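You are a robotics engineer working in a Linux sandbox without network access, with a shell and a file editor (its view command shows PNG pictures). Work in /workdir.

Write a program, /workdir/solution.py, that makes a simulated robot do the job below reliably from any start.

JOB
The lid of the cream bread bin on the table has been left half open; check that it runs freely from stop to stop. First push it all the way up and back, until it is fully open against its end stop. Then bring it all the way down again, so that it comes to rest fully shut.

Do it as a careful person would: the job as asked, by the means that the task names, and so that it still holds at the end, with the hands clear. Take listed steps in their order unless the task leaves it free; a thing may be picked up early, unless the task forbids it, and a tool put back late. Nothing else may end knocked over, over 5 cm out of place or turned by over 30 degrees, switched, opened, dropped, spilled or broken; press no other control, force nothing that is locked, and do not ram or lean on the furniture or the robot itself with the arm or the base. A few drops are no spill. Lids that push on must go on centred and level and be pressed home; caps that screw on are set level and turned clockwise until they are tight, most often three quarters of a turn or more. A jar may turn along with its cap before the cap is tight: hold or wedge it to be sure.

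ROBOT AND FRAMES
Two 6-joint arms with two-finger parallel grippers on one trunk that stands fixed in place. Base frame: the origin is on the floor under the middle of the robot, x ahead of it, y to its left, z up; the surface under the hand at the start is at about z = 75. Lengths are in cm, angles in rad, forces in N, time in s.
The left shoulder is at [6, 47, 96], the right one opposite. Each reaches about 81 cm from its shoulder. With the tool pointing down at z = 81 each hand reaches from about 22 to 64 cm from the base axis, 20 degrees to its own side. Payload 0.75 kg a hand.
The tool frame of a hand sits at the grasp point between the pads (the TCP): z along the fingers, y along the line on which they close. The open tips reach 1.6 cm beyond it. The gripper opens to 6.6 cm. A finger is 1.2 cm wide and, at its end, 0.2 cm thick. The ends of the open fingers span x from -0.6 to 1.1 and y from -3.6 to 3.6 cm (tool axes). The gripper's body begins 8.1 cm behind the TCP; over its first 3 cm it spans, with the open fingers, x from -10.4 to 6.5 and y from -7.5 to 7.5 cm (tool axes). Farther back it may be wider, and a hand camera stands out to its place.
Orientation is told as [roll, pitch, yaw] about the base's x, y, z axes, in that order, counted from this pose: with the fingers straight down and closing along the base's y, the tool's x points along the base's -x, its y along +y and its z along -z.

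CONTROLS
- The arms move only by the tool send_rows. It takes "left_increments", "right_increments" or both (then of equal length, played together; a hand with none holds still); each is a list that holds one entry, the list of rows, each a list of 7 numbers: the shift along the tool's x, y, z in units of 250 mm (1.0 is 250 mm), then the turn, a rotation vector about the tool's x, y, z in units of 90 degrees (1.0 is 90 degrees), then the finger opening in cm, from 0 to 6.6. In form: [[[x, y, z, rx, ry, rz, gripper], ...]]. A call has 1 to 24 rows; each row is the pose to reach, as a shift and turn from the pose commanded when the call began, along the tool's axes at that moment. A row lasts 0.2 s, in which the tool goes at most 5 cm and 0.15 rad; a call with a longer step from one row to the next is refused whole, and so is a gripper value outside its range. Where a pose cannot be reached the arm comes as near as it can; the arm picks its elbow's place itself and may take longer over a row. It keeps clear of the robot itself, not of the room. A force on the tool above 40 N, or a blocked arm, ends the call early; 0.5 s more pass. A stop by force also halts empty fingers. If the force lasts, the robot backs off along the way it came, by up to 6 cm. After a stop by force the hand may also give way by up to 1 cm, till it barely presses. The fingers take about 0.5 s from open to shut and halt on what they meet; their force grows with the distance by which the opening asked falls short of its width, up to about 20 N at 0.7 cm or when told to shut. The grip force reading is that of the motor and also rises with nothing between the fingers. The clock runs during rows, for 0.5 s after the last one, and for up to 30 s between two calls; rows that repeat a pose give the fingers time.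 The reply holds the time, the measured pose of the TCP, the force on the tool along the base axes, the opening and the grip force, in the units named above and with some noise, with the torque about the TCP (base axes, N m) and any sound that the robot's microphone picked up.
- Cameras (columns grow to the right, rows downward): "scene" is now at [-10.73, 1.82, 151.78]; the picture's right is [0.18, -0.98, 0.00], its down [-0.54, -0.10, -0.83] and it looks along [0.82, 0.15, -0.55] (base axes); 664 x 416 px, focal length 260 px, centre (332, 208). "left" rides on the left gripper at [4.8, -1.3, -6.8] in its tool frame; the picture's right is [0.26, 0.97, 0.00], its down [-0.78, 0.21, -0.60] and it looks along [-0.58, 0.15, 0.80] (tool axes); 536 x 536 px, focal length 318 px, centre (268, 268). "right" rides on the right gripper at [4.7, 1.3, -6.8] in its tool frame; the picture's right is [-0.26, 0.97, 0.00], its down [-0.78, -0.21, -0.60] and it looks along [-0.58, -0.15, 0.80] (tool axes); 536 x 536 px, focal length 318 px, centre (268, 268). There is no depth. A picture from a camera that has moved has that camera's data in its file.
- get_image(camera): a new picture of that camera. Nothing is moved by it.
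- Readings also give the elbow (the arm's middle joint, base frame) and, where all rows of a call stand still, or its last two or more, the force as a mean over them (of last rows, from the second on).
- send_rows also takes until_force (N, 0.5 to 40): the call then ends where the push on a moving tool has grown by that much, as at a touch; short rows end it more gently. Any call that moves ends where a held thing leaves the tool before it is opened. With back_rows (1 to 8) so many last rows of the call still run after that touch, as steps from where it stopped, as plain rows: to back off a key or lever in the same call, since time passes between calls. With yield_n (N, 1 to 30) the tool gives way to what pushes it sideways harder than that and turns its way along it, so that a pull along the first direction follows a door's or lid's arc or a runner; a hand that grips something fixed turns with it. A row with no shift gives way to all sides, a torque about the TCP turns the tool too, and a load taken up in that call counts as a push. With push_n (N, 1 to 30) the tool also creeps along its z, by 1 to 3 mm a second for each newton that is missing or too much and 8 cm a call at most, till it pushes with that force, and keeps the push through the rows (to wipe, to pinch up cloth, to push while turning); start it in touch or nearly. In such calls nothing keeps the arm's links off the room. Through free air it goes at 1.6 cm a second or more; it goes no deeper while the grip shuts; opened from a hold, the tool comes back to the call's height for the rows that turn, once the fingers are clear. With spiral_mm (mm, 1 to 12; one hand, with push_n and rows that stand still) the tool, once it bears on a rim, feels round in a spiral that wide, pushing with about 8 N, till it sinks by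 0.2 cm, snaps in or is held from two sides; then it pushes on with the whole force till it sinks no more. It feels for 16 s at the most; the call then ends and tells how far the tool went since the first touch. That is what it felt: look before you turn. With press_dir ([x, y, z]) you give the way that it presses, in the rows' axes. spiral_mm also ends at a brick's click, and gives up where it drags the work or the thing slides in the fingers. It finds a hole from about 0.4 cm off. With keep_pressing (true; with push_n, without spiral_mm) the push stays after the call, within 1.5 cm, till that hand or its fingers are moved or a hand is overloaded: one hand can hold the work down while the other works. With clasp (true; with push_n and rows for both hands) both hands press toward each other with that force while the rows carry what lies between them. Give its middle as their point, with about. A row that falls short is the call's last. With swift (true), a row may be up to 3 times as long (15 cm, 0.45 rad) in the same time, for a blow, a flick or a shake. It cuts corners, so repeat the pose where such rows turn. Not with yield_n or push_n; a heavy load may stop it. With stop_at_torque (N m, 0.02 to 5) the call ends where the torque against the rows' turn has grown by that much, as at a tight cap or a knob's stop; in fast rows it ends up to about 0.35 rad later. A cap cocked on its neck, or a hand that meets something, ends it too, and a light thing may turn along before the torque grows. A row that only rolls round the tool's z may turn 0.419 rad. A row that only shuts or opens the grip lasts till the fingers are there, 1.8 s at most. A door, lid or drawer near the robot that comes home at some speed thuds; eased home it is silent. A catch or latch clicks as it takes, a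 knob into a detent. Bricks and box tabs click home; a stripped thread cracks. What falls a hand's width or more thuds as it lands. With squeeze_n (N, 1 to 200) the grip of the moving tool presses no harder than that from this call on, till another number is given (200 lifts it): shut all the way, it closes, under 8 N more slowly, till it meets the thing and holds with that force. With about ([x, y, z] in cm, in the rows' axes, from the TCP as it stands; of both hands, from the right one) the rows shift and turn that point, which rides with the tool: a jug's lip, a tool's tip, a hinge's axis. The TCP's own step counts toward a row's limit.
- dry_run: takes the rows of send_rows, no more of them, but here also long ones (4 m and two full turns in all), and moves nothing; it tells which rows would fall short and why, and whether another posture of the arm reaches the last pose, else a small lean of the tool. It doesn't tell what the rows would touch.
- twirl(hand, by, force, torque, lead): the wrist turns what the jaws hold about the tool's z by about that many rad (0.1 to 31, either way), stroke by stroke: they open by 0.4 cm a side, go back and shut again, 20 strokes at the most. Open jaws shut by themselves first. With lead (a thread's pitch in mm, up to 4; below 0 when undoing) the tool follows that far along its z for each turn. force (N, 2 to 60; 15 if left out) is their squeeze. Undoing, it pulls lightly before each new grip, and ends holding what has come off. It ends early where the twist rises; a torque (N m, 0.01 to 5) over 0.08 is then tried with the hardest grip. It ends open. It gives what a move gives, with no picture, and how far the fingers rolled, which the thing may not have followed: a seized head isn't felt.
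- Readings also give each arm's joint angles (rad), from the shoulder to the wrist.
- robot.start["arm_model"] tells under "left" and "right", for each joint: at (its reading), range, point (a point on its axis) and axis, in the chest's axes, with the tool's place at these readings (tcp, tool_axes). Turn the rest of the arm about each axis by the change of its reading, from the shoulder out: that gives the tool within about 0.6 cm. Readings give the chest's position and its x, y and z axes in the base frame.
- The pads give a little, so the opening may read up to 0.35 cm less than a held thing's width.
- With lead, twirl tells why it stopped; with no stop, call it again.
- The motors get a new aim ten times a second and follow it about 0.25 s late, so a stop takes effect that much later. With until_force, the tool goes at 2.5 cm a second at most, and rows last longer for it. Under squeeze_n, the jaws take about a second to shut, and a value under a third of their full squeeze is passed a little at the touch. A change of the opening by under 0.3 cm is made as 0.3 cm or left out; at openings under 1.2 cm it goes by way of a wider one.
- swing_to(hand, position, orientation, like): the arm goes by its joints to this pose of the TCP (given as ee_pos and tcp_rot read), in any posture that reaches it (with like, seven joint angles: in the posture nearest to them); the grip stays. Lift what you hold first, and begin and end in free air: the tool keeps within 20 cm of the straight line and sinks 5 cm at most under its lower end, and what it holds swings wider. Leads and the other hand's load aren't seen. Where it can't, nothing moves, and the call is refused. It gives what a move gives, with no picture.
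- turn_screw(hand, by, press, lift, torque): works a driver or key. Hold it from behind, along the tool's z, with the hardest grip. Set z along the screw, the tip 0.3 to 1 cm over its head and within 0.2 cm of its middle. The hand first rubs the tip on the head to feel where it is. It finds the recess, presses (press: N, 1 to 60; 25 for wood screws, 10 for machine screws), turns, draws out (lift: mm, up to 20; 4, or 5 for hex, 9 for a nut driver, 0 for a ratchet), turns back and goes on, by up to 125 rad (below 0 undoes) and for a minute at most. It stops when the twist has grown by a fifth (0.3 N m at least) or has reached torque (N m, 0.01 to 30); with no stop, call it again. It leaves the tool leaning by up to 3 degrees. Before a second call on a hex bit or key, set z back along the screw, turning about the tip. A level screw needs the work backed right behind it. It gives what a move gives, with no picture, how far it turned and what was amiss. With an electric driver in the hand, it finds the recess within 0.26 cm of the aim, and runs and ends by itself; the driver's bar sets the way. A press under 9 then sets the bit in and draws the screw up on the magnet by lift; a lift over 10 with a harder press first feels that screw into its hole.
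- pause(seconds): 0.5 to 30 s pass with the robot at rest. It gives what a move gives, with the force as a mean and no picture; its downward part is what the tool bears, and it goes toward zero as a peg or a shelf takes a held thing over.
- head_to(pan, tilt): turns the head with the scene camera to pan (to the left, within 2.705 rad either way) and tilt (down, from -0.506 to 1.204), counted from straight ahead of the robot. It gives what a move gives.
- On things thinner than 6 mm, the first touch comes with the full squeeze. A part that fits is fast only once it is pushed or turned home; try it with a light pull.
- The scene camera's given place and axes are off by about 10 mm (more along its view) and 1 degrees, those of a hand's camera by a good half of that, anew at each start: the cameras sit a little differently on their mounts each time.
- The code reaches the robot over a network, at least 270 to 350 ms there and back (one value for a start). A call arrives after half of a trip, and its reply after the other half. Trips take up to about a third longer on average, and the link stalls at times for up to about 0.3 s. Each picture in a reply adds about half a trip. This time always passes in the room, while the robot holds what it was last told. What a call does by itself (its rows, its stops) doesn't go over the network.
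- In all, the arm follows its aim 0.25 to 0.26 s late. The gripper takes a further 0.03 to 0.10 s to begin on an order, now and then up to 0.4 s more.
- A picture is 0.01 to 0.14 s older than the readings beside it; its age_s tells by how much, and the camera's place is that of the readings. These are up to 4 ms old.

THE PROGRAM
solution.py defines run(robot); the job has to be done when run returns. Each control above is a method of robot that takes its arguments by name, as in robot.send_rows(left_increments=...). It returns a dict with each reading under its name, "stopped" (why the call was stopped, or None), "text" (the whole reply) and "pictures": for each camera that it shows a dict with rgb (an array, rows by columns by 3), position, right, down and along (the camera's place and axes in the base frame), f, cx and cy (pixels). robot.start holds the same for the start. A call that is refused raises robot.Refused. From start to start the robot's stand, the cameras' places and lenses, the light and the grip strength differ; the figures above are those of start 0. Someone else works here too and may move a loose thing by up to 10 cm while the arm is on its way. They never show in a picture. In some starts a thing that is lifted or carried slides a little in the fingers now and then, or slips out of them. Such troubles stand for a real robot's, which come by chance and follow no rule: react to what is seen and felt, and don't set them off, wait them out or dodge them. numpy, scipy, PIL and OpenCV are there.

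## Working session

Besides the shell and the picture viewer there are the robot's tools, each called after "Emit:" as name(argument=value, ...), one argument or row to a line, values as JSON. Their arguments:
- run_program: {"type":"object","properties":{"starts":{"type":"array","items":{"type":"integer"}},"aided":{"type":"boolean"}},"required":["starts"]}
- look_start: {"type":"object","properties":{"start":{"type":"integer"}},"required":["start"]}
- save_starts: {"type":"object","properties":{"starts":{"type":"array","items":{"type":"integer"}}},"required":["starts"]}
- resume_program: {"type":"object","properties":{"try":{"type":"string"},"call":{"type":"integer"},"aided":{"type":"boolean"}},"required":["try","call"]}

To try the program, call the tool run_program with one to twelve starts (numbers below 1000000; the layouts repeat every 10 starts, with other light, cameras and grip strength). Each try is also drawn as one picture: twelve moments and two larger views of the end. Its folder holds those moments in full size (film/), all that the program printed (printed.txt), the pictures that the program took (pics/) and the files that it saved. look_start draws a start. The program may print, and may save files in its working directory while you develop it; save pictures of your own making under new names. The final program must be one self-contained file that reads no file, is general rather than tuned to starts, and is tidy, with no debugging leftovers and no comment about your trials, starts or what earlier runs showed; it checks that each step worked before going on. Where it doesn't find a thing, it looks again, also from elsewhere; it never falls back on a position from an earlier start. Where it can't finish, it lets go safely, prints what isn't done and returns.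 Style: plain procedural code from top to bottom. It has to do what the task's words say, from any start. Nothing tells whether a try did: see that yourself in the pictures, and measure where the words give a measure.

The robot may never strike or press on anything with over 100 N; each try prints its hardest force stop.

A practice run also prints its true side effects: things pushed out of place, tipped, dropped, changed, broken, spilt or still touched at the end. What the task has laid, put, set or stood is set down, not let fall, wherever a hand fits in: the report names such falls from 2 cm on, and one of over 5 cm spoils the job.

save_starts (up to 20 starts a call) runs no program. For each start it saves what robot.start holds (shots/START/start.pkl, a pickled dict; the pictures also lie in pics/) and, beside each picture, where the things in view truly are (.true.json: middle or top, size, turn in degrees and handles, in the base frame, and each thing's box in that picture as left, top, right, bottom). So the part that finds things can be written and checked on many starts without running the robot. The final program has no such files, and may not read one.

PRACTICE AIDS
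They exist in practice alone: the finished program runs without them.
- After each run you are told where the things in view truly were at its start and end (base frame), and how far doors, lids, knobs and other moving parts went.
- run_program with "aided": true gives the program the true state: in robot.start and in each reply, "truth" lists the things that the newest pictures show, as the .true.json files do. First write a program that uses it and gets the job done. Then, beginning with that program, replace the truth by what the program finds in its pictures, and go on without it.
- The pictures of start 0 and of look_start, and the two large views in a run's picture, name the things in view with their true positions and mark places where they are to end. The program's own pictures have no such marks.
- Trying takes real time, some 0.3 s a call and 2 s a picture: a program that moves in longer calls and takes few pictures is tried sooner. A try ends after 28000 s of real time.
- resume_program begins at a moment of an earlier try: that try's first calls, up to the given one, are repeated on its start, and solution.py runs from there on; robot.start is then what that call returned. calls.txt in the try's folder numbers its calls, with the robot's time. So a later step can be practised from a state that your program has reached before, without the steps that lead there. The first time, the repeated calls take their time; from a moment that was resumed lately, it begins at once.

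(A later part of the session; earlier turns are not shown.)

View /workdir/pics/m_s0.png

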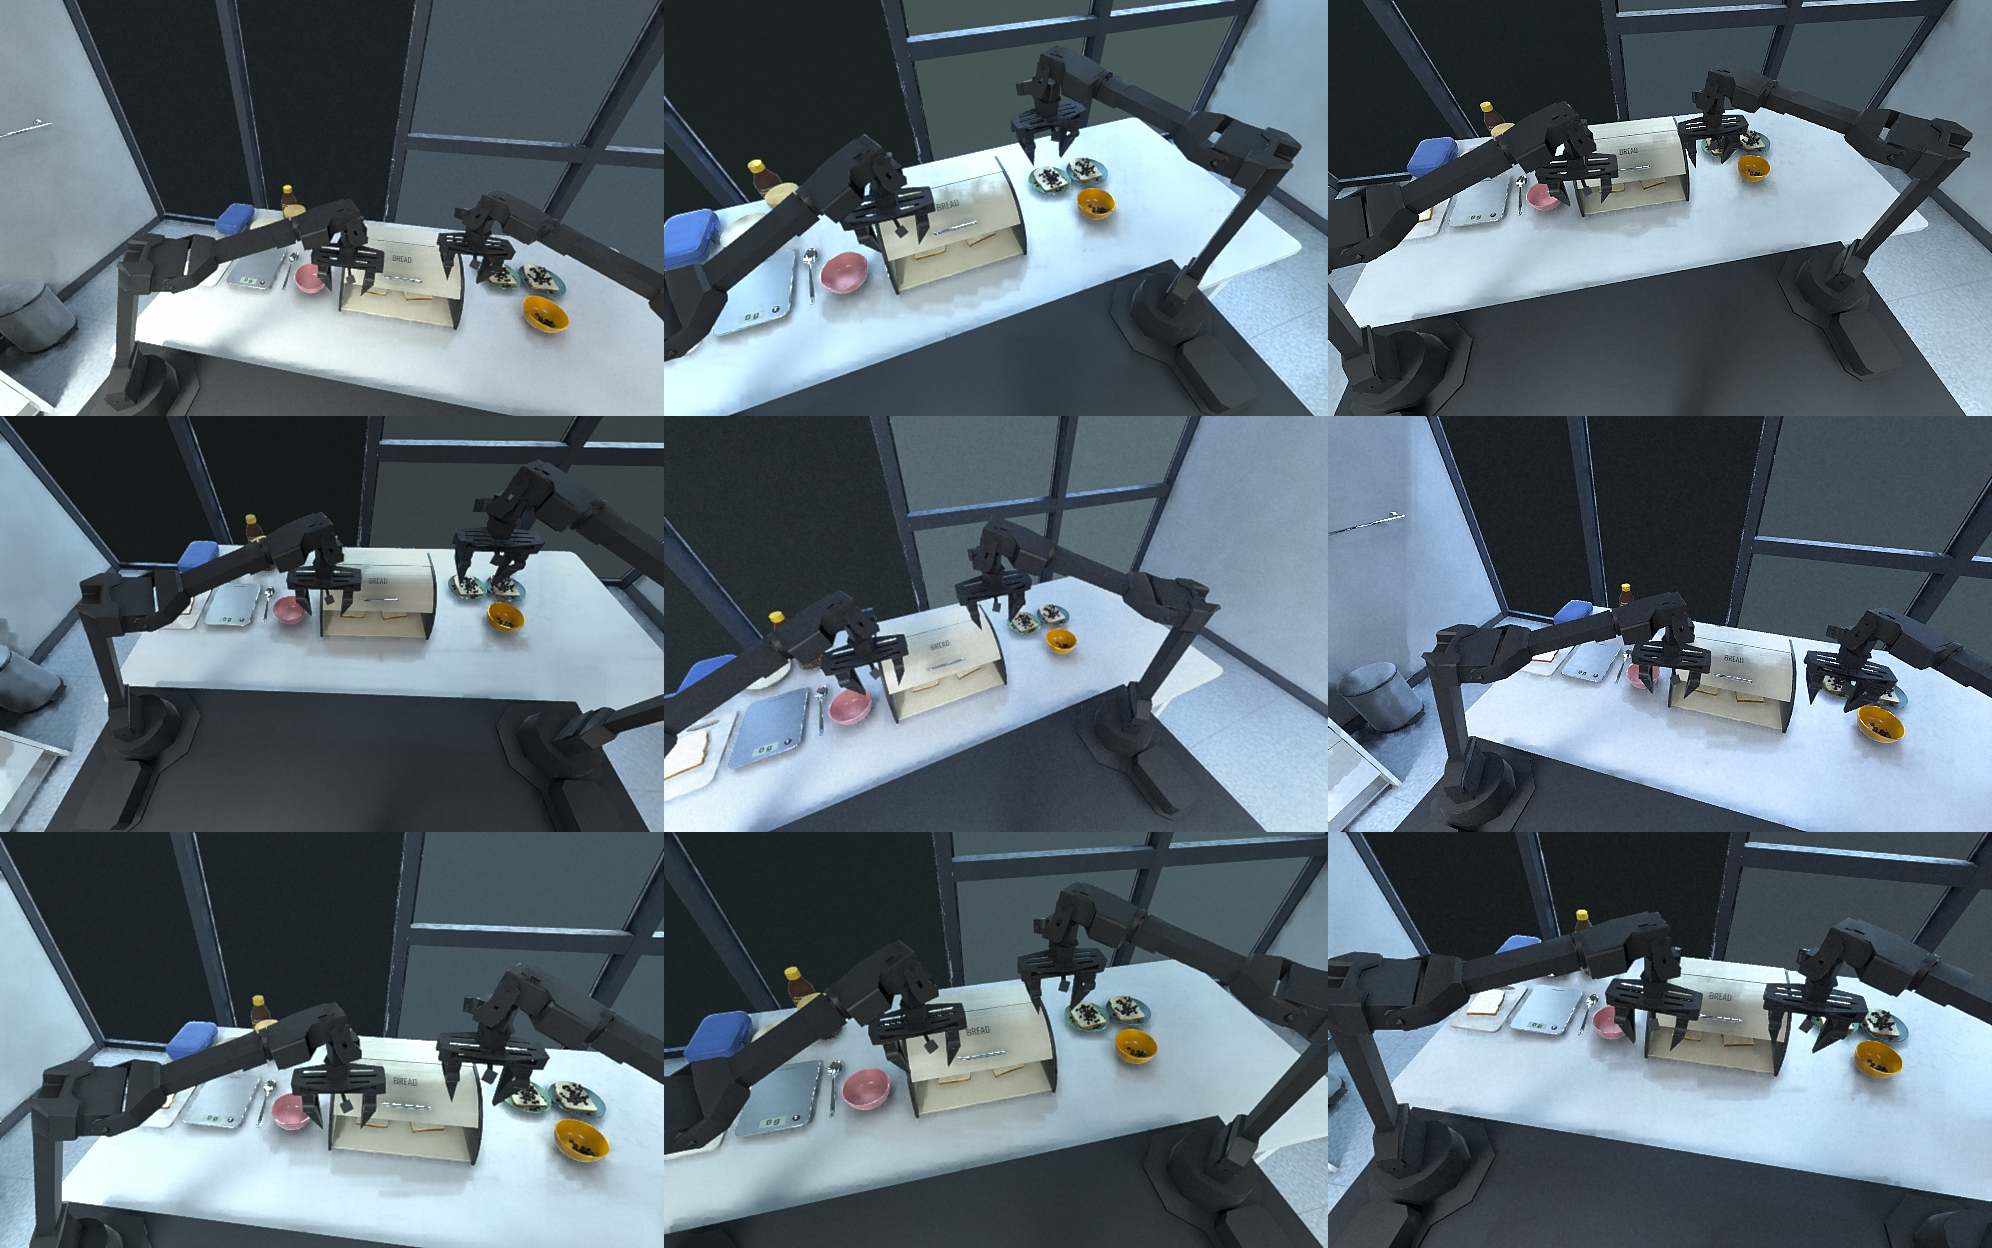

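View /workdir/pics/m_r.png

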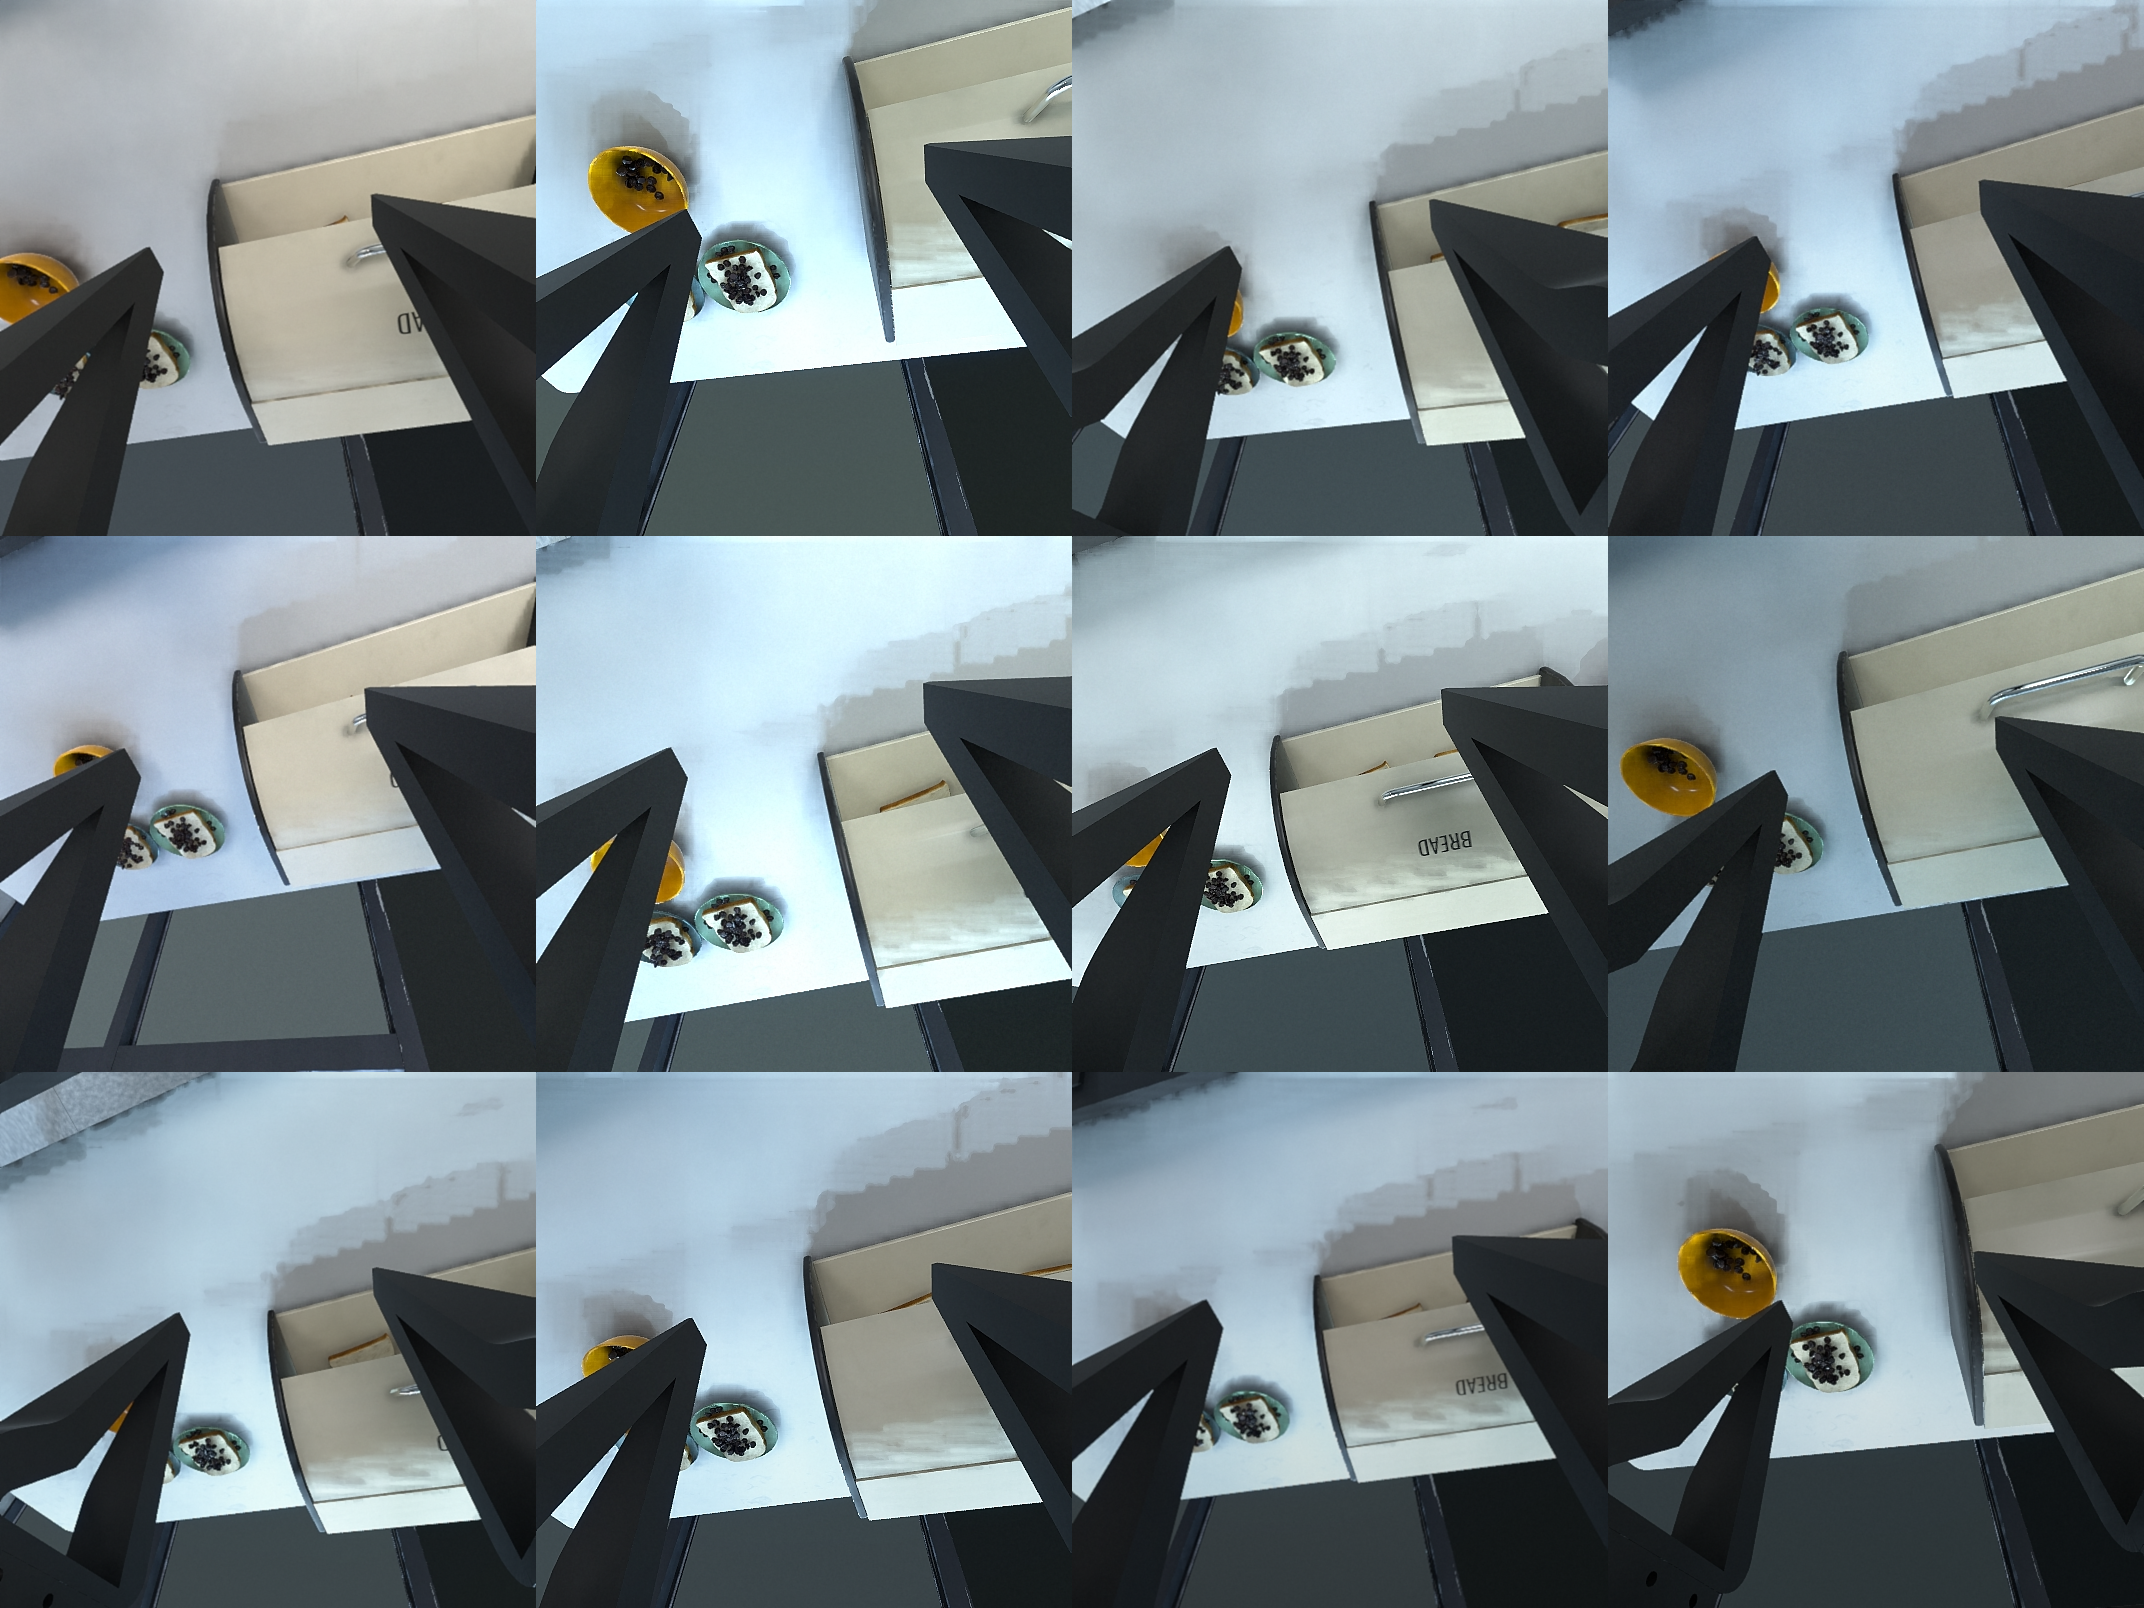

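```bash
mkdir -p /workdir/dev; cd /workdir/dev; cat > kin.py <<'EOF'
import numpy as np, pickle
from scipy.spatial.transform import Rotation as Rot
from scipy.optimize import least_squares
R0=np.diag([-1.,1,-1])
def fk(m,q,chest=np.array([0,0,96.])):
    R=np.eye(3);t=np.zeros(3)
    for i in range(7):
        a=np.array(m['axis'][i]);
        if not a.any(): continue
        p=np.array(m['point'][i]); Ri=Rot.from_rotvec(a/np.linalg.norm(a)*(q[i]-m['at'][i])).as_matrix()
        t=t+R@(p-Ri@p); R=R@Ri
    return chest+R@np.array(m['tcp'])+t, R@np.array(m['tool_axes']).T
def ik(m,p,R,q0):
    idx=[0,1,3,4,5,6]
    lo=np.array(m['range'])[idx,0];hi=np.array(m['range'])[idx,1]
    def f(x):
        q=np.zeros(7);q[idx]=x
        pp,RR=fk(m,q)
        return np.r_[pp-p,20*Rot.from_matrix(RR@R.T).as_rotvec()]
    s=least_squares(f,np.clip(np.array(q0)[idx],lo+1e-3,hi-1e-3),bounds=(lo,hi))
    q=np.zeros(7);q[idx]=s.x
    return q,np.linalg.norm(s.fun)
def tool(a,b,sgn):
    # a: pitch down, b: yaw toward +y; sgn: +1 tool x toward +y
    r=np.array([np.cos(a),0,-np.sin(a)]);e=np.array([0,1.,0])
    z=np.cos(b)*r+np.sin(b)*e; x=sgn*(np.cos(b)*e-np.sin(b)*r)
    return np.c_[x,np.cross(z,x),z]
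if __name__=='__main__':
    np.set_printoptions(precision=2,suppress=True,linewidth=150)
    d=pickle.load(open('../shots/0/start.pkl','rb'));m=d['arm_model']['right']
    d2=pickle.load(open('../shots/4/start.pkl','rb'))
    print(fk(m,d2['right_joint angles']),d2['right_ee_pos'])
    for piv in ([54.5,-10,76],[64.5,-5,76]):
      for sgn in (1,-1):
        for b in (15,25,35):
          print(piv,sgn,b)
          q=np.array([0.7,0.3,0,1.4,0,0.8,0.7+sgn*1.57])
          for lid,a in ((0,30),(35,40),(78,45),(84,45),(84,55)):
            th=np.radians(12.2+lid);p=np.array(piv)+20.6*np.array([-np.cos(th),0,np.sin(th)])+[0,-2,0]
            q,e=ik(m,p,tool(np.radians(a),np.radians(b),sgn),q)
            print('   ',lid,a,q,round(e,2))
EOF
python3 kin.py
```

```text
(array([ 28.24, -21.35, 114.45]), array([[-1.  , -0.  , -0.01],
       [-0.  ,  1.  , -0.01],
       [ 0.01, -0.01, -1.  ]])) [28.23, -21.36, 114.45]
[54.5, -10, 76] 1 15
    0 30 [ 1.    0.39  0.    1.99 -0.92  0.41  3.05] 10.62
    35 40 [ 0.92  0.23  0.    1.94 -0.92  0.45  3.05] 3.4
    78 45 [ 0.71  0.43  0.    1.5  -0.56  0.49  2.57] 0.0
    84 45 [ 0.68  0.48  0.    1.42 -0.49  0.5   2.48] 0.0
    84 55 [ 0.64  0.53  0.    1.26 -0.19  0.71  2.24] 0.0
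[54.5, -10, 76] 1 25
    0 30 [ 0.93  0.34  0.    2.08 -0.98  0.17  3.05] 10.53
    35 40 [ 0.85  0.2   0.    2.03 -0.97  0.2   3.05] 3.26
    78 45 [ 0.64  0.4   0.    1.59 -0.15  0.29  2.15] 0.0
    84 45 [ 0.61  0.45  0.    1.5  -0.07  0.32  2.05] 0.0
    84 55 [0.58 0.49 0.   1.36 0.13 0.56 1.93] 0.0
[54.5, -10, 76] 1 35
    0 30 [ 1.03  0.58  0.    2.36  0.39 -0.96  1.8 ] 0.0
    35 40 [ 0.82  0.22  0.    2.2   0.23 -0.29  1.84] 0.0
    78 45 [0.57 0.39 0.   1.64 0.81 0.24 1.17] 0.0
    84 45 [0.54 0.45 0.   1.55 0.77 0.28 1.2 ] 0.0
    84 55 [0.52 0.48 0.   1.42 0.58 0.51 1.48] 0.0
[54.5, -10, 76] -1 15
    0 30 [ 1.2   0.57  0.    2.2  -2.02  0.87  1.34] 0.0
    35 40 [ 0.99  0.26  0.    2.04 -1.47  0.5   0.54] 0.0
    78 45 [ 0.71  0.43  0.    1.5  -0.56  0.49 -0.57] 0.0
    84 45 [ 0.68  0.48  0.    1.42 -0.49  0.5  -0.66] 0.0
    84 55 [ 0.65  0.53  0.    1.26 -0.2   0.71 -0.9 ] 0.0
[54.5, -10, 76] -1 25
    0 30 [ 1.13  0.56  0.    2.3  -2.39  0.88  1.59] 0.0
    35 40 [ 0.91  0.22  0.    2.13 -1.98  0.32  0.98] 0.0
    78 45 [ 0.64  0.4   0.    1.59 -0.15  0.29 -0.99] 0.0
    84 45 [ 0.61  0.45  0.    1.5  -0.07  0.32 -1.09] 0.0
    84 55 [ 0.58  0.49  0.    1.36  0.12  0.56 -1.21] 0.0
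[54.5, -10, 76] -1 35
    0 30 [ 1.03  0.58  0.    2.36  0.39 -0.96 -1.34] 0.0
    35 40 [ 0.82  0.22  0.    2.2   0.24 -0.29 -1.31] 0.0
    78 45 [ 0.57  0.39  0.    1.64  0.8   0.24 -1.96] 0.0
    84 45 [ 0.54  0.45  0.    1.55  0.76  0.28 -1.94] 0.0
    84 55 [ 0.52  0.48  0.    1.42  0.58  0.51 -1.66] 0.0
[64.5, -5, 76] 1 15
    0 30 [ 0.92  0.65  0.    1.61 -1.    0.45  3.05] 7.81
    35 40 [ 0.85  0.52  0.    1.56 -0.98  0.46  3.05] 0.92
    78 45 [ 0.66  0.87  0.    0.71 -0.31  0.78  2.25] 0.0
    84 45 [ 0.64  1.03  0.    0.41 -0.25  0.91  2.17] 0.0
    84 55 [ 0.61  1.12  0.    0.2  -0.11  1.12  2.11] 1.63
[64.5, -5, 76] 1 25
    0 30 [ 0.95  0.69  0.    1.92  0.7  -0.65  1.44] 0.0
    35 40 [ 0.8   0.49  0.    1.69  1.74 -0.21  0.32] 0.0
    78 45 [ 0.61  0.8   0.    0.88  3.05 -0.59 -1.08] 0.51
    84 45 [ 0.6   0.9   0.    0.69  3.05 -0.67 -1.09] 0.86
    84 55 [ 0.61  1.05  0.    0.34  3.05 -0.99 -1.04] 2.59
[64.5, -5, 76] 1 35
    0 30 [ 0.87  0.69  0.    1.98  0.27 -0.69  1.76] 0.0
    35 40 [ 0.73  0.48  0.    1.75 -0.11 -0.1   2.12] 0.0
    78 45 [0.55 0.78 0.   0.95 0.41 0.5  1.59] 0.0
    84 45 [0.53 0.88 0.   0.77 0.38 0.59 1.62] 0.0
    84 55 [0.51 1.06 0.   0.37 0.34 0.94 1.79] 0.0
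[64.5, -5, 76] -1 15
    0 30 [ 1.01  0.71  0.    1.83 -2.02  0.69  1.1 ] 0.0
    35 40 [ 0.86  0.52  0.    1.59 -1.14  0.45  0.09] 0.0
    78 45 [ 0.66  0.88  0.    0.71 -0.31  0.79 -0.89] 0.0
    84 45 [ 0.64  1.03  0.    0.41 -0.25  0.92 -0.97] 0.0
    84 55 [ 0.61  1.12  0.    0.2  -0.12  1.12 -1.03] 1.64
[64.5, -5, 76] -1 25
    0 30 [ 0.95  0.69  0.    1.92  0.7  -0.65 -1.71] 0.0
    35 40 [ 0.8   0.49  0.    1.69  1.74 -0.21 -2.82] 0.0
    78 45 [ 0.64  0.69  0.    1.29  1.91 -0.12 -3.05] 5.73
    84 45 [ 0.61  0.74  0.    1.22  1.9  -0.1  -3.05] 6.34
    84 55 [ 0.62  0.72  0.    1.25  1.99 -0.1  -3.05] 9.1
[64.5, -5, 76] -1 35
    0 30 [ 0.87  0.69  0.    1.98  0.27 -0.69 -1.39] 0.0
    35 40 [ 0.73  0.48  0.    1.75 -0.09 -0.1  -1.04] 0.0
    78 45 [ 0.55  0.78  0.    0.95  0.4   0.5  -1.55] 0.0
    84 45 [ 0.53  0.88  0.    0.77  0.38  0.59 -1.52] 0.0
    84 55 [ 0.51  1.06  0.    0.37  0.34  0.95 -1.35] 0.0
```

```bash
cd /workdir; cat > dev/base.py <<'EOF'
import numpy as np, pickle, time
from scipy.spatial.transform import Rotation as Rot
R0=np.diag([-1.,1,-1])
np.set_printoptions(precision=2,suppress=True,linewidth=170)
def tool(a,b,sgn):
    a,b=np.radians(a),np.radians(b)
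    r=np.array([np.cos(a),0,-np.sin(a)]);e=np.array([0,1.,0])
    z=np.cos(b)*r+np.sin(b)*e; x=sgn*(np.cos(b)*e-np.sin(b)*r)
    return np.c_[x,np.cross(z,x),z]
def rpy(R): return [float(v) for v in Rot.from_matrix(R@R0).as_euler('xyz')]
def pose(r,h): return np.array(r[h+'_ee_pos']), Rot.from_euler('xyz',r[h+'_tcp_rot']).as_matrix()@R0
def rows(p0,Rr,poses,g):
    return [[[float(v) for v in np.r_[Rr.T@(p-p0)/25,Rot.from_matrix(Rr.T@R).as_rotvec()/(np.pi/2),g]] for p,R in poses]]
def show(tag,r,h='right'):
    print(tag,'t',r['t'],'pos',r[h+'_ee_pos'],'rot',r[h+'_tcp_rot'],'F',r[h+'_contact_force'],'g',r[h+'_grip_width'],r[h+'_grip_force'],'q',r[h+'_joint angles'],'stop',r['stopped'])
LOG=[]
def snap(robot,cam,tag):
    r=robot.get_image(camera=cam); r['tag']=tag; LOG.append(r); pickle.dump(LOG,open('log.pkl','wb')); return r
EOF
cat dev/base.py > solution.py; cat >> solution.py <<'EOF'
def run(robot):
    s=robot.start
    lid=[t for t in s['truth'] if t['name']=='bread bin lid'][0] if isinstance(s['truth'],list) else None
    print(s['truth'])
    piv=np.array(lid['pivot'])
    r=robot.swing_to(hand='left',position=[28,38,112],orientation=[0,0,0]); print(r['text']); print(list(r))
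    r=robot.swing_to(hand='right',position=[28,-40,112],orientation=[0,0,0]); show('park',r)
    r=robot.head_to(pan=-0.13,tilt=0.8); print(r['text'], list(r['pictures']))
    r=snap(robot,'scene','scene'); print(r['text'])
    h=np.array(lid['handles'][0])
    for i,(d,a,b,sg,dy) in enumerate([(20,50,10,-1,-10),(10,50,10,-1,0),(4,50,10,-1,0),(20,50,20,1,0),(10,50,20,1,0),(4,50,20,1,0)]):
        R=tool(a,b,sg); p=h-d*R[:,2]+[0,dy,0]
        if i==3:
            r=robot.swing_to(hand='right',position=[28,-25,112],orientation=[0,0,0])
        try:
            r=robot.swing_to(hand='right',position=list(map(float,p)),orientation=rpy(R)); print(p,rpy(R)); show('v%d'%i,r)
        except robot.Refused as e:
            print('refused',e); continue
        snap(robot,'right','v%d'%i)
    snap(robot,'scene','scene2')
    r=robot.swing_to(hand='right',position=[28,-25,112],orientation=[0,0,0])
    for i,(p,o) in enumerate([([34,-10,108],[0,0,0]),([45,-38,98],[0,0,1.2]),([24,-12,92],[0,-0.5,0])]):
        try:
            r=robot.swing_to(hand='right',position=p,orientation=o); show('w%d'%i,r)
        except robot.Refused as e:
            print('refused',e); continue
        snap(robot,'right','w%d'%i)
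        r=robot.swing_to(hand='right',position=[28,-25,112],orientation=[0,0,0])
EOF
```

```text
(no output)
```

Emit:
run_program(
  starts=[0],
  aided=true,
)

```text
start 0: the program ran to its end; ended at 39 s after 28 calls; force stops 0; side effects: none; picture: runs/002_start0/film.png
truly, at the start (base frame, cm): bread bin lid middle [56.5, -10.0, 91.0], turned to 35.0 degrees (shut 0.0, open 78.0); bread bin middle [55.1, -10.0, 84.2], turned -90.0 degrees; bread slice middle [56.3, -17.1, 76.6]; pink bowl middle [51.5, 20.5, 77.5], turned -90.0 degrees; bread slice middle [56.1, -2.7, 76.6]
truly, at the end (base frame, cm): bread bin lid middle [56.5, -10.0, 91.0], turned to 35.0 degrees (shut 0.0, open 78.0); bread bin middle [55.1, -10.0, 84.2], turned -90.0 degrees; pink bowl middle [51.5, 20.5, 77.5], turned -90.0 degrees
truly, parts that move: bread bin lid turns from 0 (shut) to 78 (open) degrees: 35 at the start, 35 to 35 on the way, 35 at the end; kitchen scale tare button slides from 0 (shut) to 2 (open) mm: -0 at the start, -0 to -0 on the way, -0 at the end
, 0.06]
left_grip_width: 6.6
left_grip_force: 0.0
left_joint angles: [0.389, -0.361, 0.0, 1.754, 0.0, 1.766, 0.389]
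left_elbow: [1.4, 48.88, 126.21]
right_ee_pos: [28.35, -39.85, 111.53]
right_tcp_rot: [-0.005, 0.017, -0.002]
right_contact_force: [9.5, 3.7, 6.0]
right_ft_torque: [0.14, -0.07, -0.06]
right_grip_width: 6.6
right_grip_force: 0.1
right_joint angles: [0.311, -0.382, 0.0, 1.77, 0.002, 1.773, 0.311]
right_elbow: [0.6, -48.7, 126.08]
chest position: [0.01, -0.01, 96.01]
chest axes: [[1.0, 0.0, 0.0], [0.0, 1.0, 0.0], [0.0, 0.0, 1.0]]
head pan, tilt: [-0.131, 0.801] []
taken
[ 32.84 -23.47 106.19] [-0.7056795706388782, -0.13341768139395027, 1.6836555015757901]
v0 t 7.7 pos [32.88, -23.68, 106.15] rot [-0.696, -0.133, 1.669] F [0.0, -0.2, 7.5] g 6.6 0.1 q [0.951, -0.36, 0.0, 2.091, -0.555, 0.909, -0.435] stop None
[ 39.17 -11.74  98.64] [-0.7056795706388782, -0.13341768139395027, 1.6836555015757901]
v1 t 10.0 pos [38.95, -12.31, 97.94] rot [-0.689, -0.119, 1.676] F [-7.1, -10.9, 0.2] g 6.6 0.1 q [0.995, 0.138, 0.0, 1.833, -0.696, 0.749, -0.222] stop None
[ 42.97 -10.69  94.12] [-0.7056795706388782, -0.13341768139395027, 1.6836555015757901]
v2 t 11.8 pos [42.51, -11.06, 93.39] rot [-0.688, -0.118, 1.681] F [-9.1, -10.8, 1.5] g 6.6 0.1 q [0.935, 0.29, 0.0, 1.778, -0.749, 0.639, -0.187] stop None
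[ 33.42 -16.84 105.5 ] [0.7289070464292544, 0.26509674026633046, -1.3409743787312756]
v3 t 17.2 pos [33.59, -16.8, 104.34] rot [0.7, 0.243, -1.349] F [8.0, 11.3, 4.8] g 6.6 0.1 q [0.984, -0.211, 0.0, 2.032, -0.497, 0.712, 2.7] stop None
[ 39.46 -13.42  98.3 ] [0.7289070464292544, 0.26509674026633046, -1.3409743787312756]
v4 t 19.1 pos [39.0, -13.75, 97.61] rot [0.712, 0.251, -1.347] F [-8.6, -8.9, 0.2] g 6.6 0.0 q [0.901, 0.042, 0.0, 1.995, -0.614, 0.473, 2.805] stop None
[ 43.08 -11.37  93.98] [0.7289070464292544, 0.26509674026633046, -1.3409743787312756]
v5 t 20.9 pos [42.58, -11.74, 93.22] rot [0.712, 0.251, -1.349] F [-8.5, -9.6, 2.0] g 6.6 0.1 q [0.86, 0.225, 0.0, 1.909, -0.707, 0.375, 2.883] stop None
w0 t 26.4 pos [34.07, -10.21, 107.43] rot [-0.014, 0.007, 0.002] F [-12.5, -16.8, -11.3] g 6.6 0.1 q [0.92, 0.401, 0.0, 0.963, -0.002, 1.792, 0.916] stop None
w1 t 31.1 pos [44.9, -37.9, 97.94] rot [0.007, 0.007, 1.193] F [2.0, 0.9, 6.9] g 6.6 0.1 q [0.23, 0.169, 0.0, 1.625, -0.002, 1.358, -0.963] stop None
w2 t 35.9 pos [24.06, -12.17, 91.95] rot [-0.007, -0.49, -0.009] F [0.9, 2.3, 6.5] g 6.6 0.0 q [1.33, 0.147, 0.0, 1.957, -0.576, 1.005, 1.646] stop None
```

```bash
cd /workdir; ls runs/002_start0 runs/002_start0/*/; head -c 3500 runs/002_start0/printed.txt; cat runs/002_start0/calls.txt | cut -c1-200; python3 -c "
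import pickle,numpy as np
from PIL import Image
L=pickle.load(open('runs/002_start0/log.pkl','rb'))
print([(r['tag'],list(r['pictures'])) for r in L])
ims=[r['pictures']['right']['rgb'] for r in L if 'right' in r['pictures']]
Image.fromarray(np.vstack([np.hstack(ims[i*3:i*3+3]) for i in range(3)])).save(f'pics/a.png')
ims=[r['pictures']['scene']['rgb'] for r in L if 'scene' in r['pictures']]
Image.fromarray(np.vstack(ims)).resize((1328,1664),Image.BICUBIC).save(f'pics/b.png')
"
```

```text
runs/002_start0:
calls.txt
film
film.png
log.pkl
pics
printed.txt
solution.py

runs/002_start0/film/:
00_0s.png
01_5s.png
02_5s.png
03_5s.png
04_12s.png
05_17s.png
06_17s.png
07_22s.png
08_29s.png
09_34s.png
10_34s.png
11_39s.png

runs/002_start0/pics/:
000_left.json
000_left.png
000_right.json
000_right.png
000_scene.json
000_scene.png
005_scene.json
005_scene.png
007_right.json
007_right.png
009_right.json
009_right.png
012_right.json
012_right.png
016_right.json
016_right.png
018_right.json
018_right.png
020_right.json
020_right.png
021_scene.json
021_scene.png
024_right.json
024_right.png
028_right.json
028_right.png
032_right.json
032_right.png
[{'name': 'bread bin lid', 'centre': [56.5, -10.0, 91.0], 'handles': [[45.5, -10.0, 91.1]], 'moves': 'turns', 'axis': [0.0, 1.0, 0.0], 'pivot': [59.5, -10.0, 76.0], 'now': 35.0, 'shut_open': [0.0, 78.0]}, {'name': 'bread bin', 'centre': [55.1, -10.0, 84.2], 'size': [38.0, 26.2, 18.5], 'yaw': -90.0, 'tilt': 0, 'foot_top_z': [75.0, 93.5]}, {'name': 'bread slice', 'centre': [56.3, -17.1, 76.6], 'corners': [[62.0, -19.7, 76.6], [60.3, -12.8, 76.6], [50.1, -13.7, 76.3], [51.8, -22.5, 76.5]], 'top_z': 77.2}, {'name': 'pink bowl', 'centre': [51.5, 20.5, 77.5], 'size': [12.1, 11.9, 5.0], 'yaw': -90.0, 'tilt': 0, 'foot_top_z': [75.0, 79.9]}, {'name':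 'bread slice', 'centre': [56.1, -2.7, 76.6], 'corners': [[61.3, 0.5, 76.6], [50.8, 1.9, 77.0], [51.0, -6.8, 76.3], [61.2, -6.2, 77.1]], 'top_z': 77.2}]
t: 1.8
left_ee_pos: [28.46, 37.76, 111.55]
left_tcp_rot: [0.005, 0.011, 0.0]
left_contact_force: [9.8, -4.9, 6.9]
left_ft_torque: [-0.07, -0.36, 0.07]
left_grip_width: 6.6
left_grip_force: 0.1
left_joint angles: [0.393, -0.36, 0.0, 1.752, 0.0, 1.761, 0.391]
left_elbow: [1.4, 48.88, 126.21]
right_ee_pos: [36.08, -21.16, 105.49]
right_tcp_rot: [-0.009, 0.009, 0.0]
right_contact_force: [0.6, -0.8, -0.4]
right_ft_torque: [0.09, 0.05, 0.01]
right_grip_width: 6.6
right_grip_force: 0.1
right_joint angles: [0.709, 0.134, 0.0, 1.421, 0.0, 1.6, 0.709]
right_elbow: [13.5, -40.59, 124.91]
chest position: [0.01, -0.01, 96.01]
chest axes: [[1.0, 0.0001, 0.0], [-0.0001, 1.0, 0.0], [0.0, 0.0, 1.0]]
head pan, tilt: [0.18, 0.585]
['stopped', 'text', 't', 'left_ee_pos', 'left_tcp_rot', 'left_contact_force', 'left_ft_torque', 'left_grip_width', 'left_grip_force', 'left_joint angles', 'left_elbow', 'right_ee_pos', 'right_tcp_rot', 'right_contact_force', 'right_ft_torque', 'right_grip_width', 'right_grip_force', 'right_joint angles', 'right_elbow', 'chest position', 'chest axes', 'head pan, tilt', 'truth', 'pictures']
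park t 3.5 pos [28.44, -39.74, 111.58] rot [-0.004, 0.017, -0.002] F [9.4, 3.9, 6.8] g 6.6 0.0 q [0.311, -0.379, 0.0, 1.766, 0.002, 1.772, 0.312] stop None
t: 5.1
left_ee_pos: [28.34, 37.83, 111.52]
left_tcp_rot: [0.007, 0.016, 0.0]
left_contact_force: [10.0, -5.2, 5.8]
left_ft_torque: [-0.12, -0.41, 0.06]
left_grip_width: 6.6
left_grip_force: 0.0
left_joint angles: [0.389, -0.361, 0.0, 1.754, 0.0, 1.766, 0.389]
left_elbow: [1.4, 48.88, 126.21]
right_ee_pos: [28.35, -39.85, 111.53]
right_tcp_rot: [-0.005, 0.017, -0.002]
right_contact_force: [9.5, 3.7, 6.0]
right_ft_torque: [0.14, -0.07, -0.06]
right_grip_width: 6.6
right_grip_force: 0.1
right_joint angles: [0.311, -0.382, 0.0, 1.77, 0.002, 1.773, 0.311]
right_elbow: [0.6, -48.7, 126.08]
chest position: [0.01, -0.01, 96.01]
chest axes: [[1.0, 0.0, 0.0], [0.0, 1.0, 0.0], [0.0, 0.0, 1.0]]
head pan, tilt: [-0.131, 0.801] []
taken
[ 32.84 -23.47 106.19] [-0.7056795706388782, -0.13341768139395027, 1.6836555015757901]
v0 t 7.7 pos [32.88, -23.68, 106.15] rot [-0.696, -0.133, 1.669] F [0.0, -0.2, 7.5] g 6.6 0.1 q [0.951, -0.36, 0.0, 2.091, -0.555, 0.909, -0.435] stop None
[ 39.17 -11.74  98.64] [-0.7056795706388782, -0.13341768139395027, 1.6836555015757901]
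v1 t 10.0 pos [38.95, -12.31, 97.94] rot [-0.689, -0.119, 1.676] F [-7.1, -10.9, 0.2] g 6.6 0.1 q [0.995, 0.138, 0.0, 1.833, -0.696, 0.749, -0.222] stop None
[ 42.97 -10.69  94.12] [-0.7056795706388782, -0.13341768139395027, 1.6836555015757901]
v2 t 11.8 pos [42.51, -11.06, 93.39] rot [-0.688, -0.118, 1.681] F [-9.1, -10.8, 1.5] g 6.6 0.1 q [0.935, 0.29, 0.0, 1.71 1.8 s swing_to
2 3.5 s swing_to
3 5.1 s head_to
4 5.5 s get_image
5 7.7 s swing_to
6 8.2 s get_image
7 10.0 s swing_to
8 10.3 s get_image
9 11.8 s swing_to
10 12.1 s get_image
11 14.7 s swing_to
12 17.2 s swing_to
13 17.5 s get_image
14 19.1 s swing_to
15 19.5 s get_image
16 20.9 s swing_to
17 21.3 s get_image
18 21.9 s get_image
19 24.6 s swing_to
20 26.4 s swing_to
21 26.8 s get_image
22 28.7 s swing_to
23 31.1 s swing_to
24 31.4 s get_image
25 34.0 s swing_to
26 35.9 s swing_to
27 36.3 s get_image
28 38.4 s swing_to
[('scene', ['scene']), ('v0', ['right']), ('v1', ['right']), ('v2', ['right']), ('v3', ['right']), ('v4', ['right']), ('v5', ['right']), ('scene2', ['scene']), ('w0', ['right']), ('w1', ['right']), ('w2', ['right'])]
```

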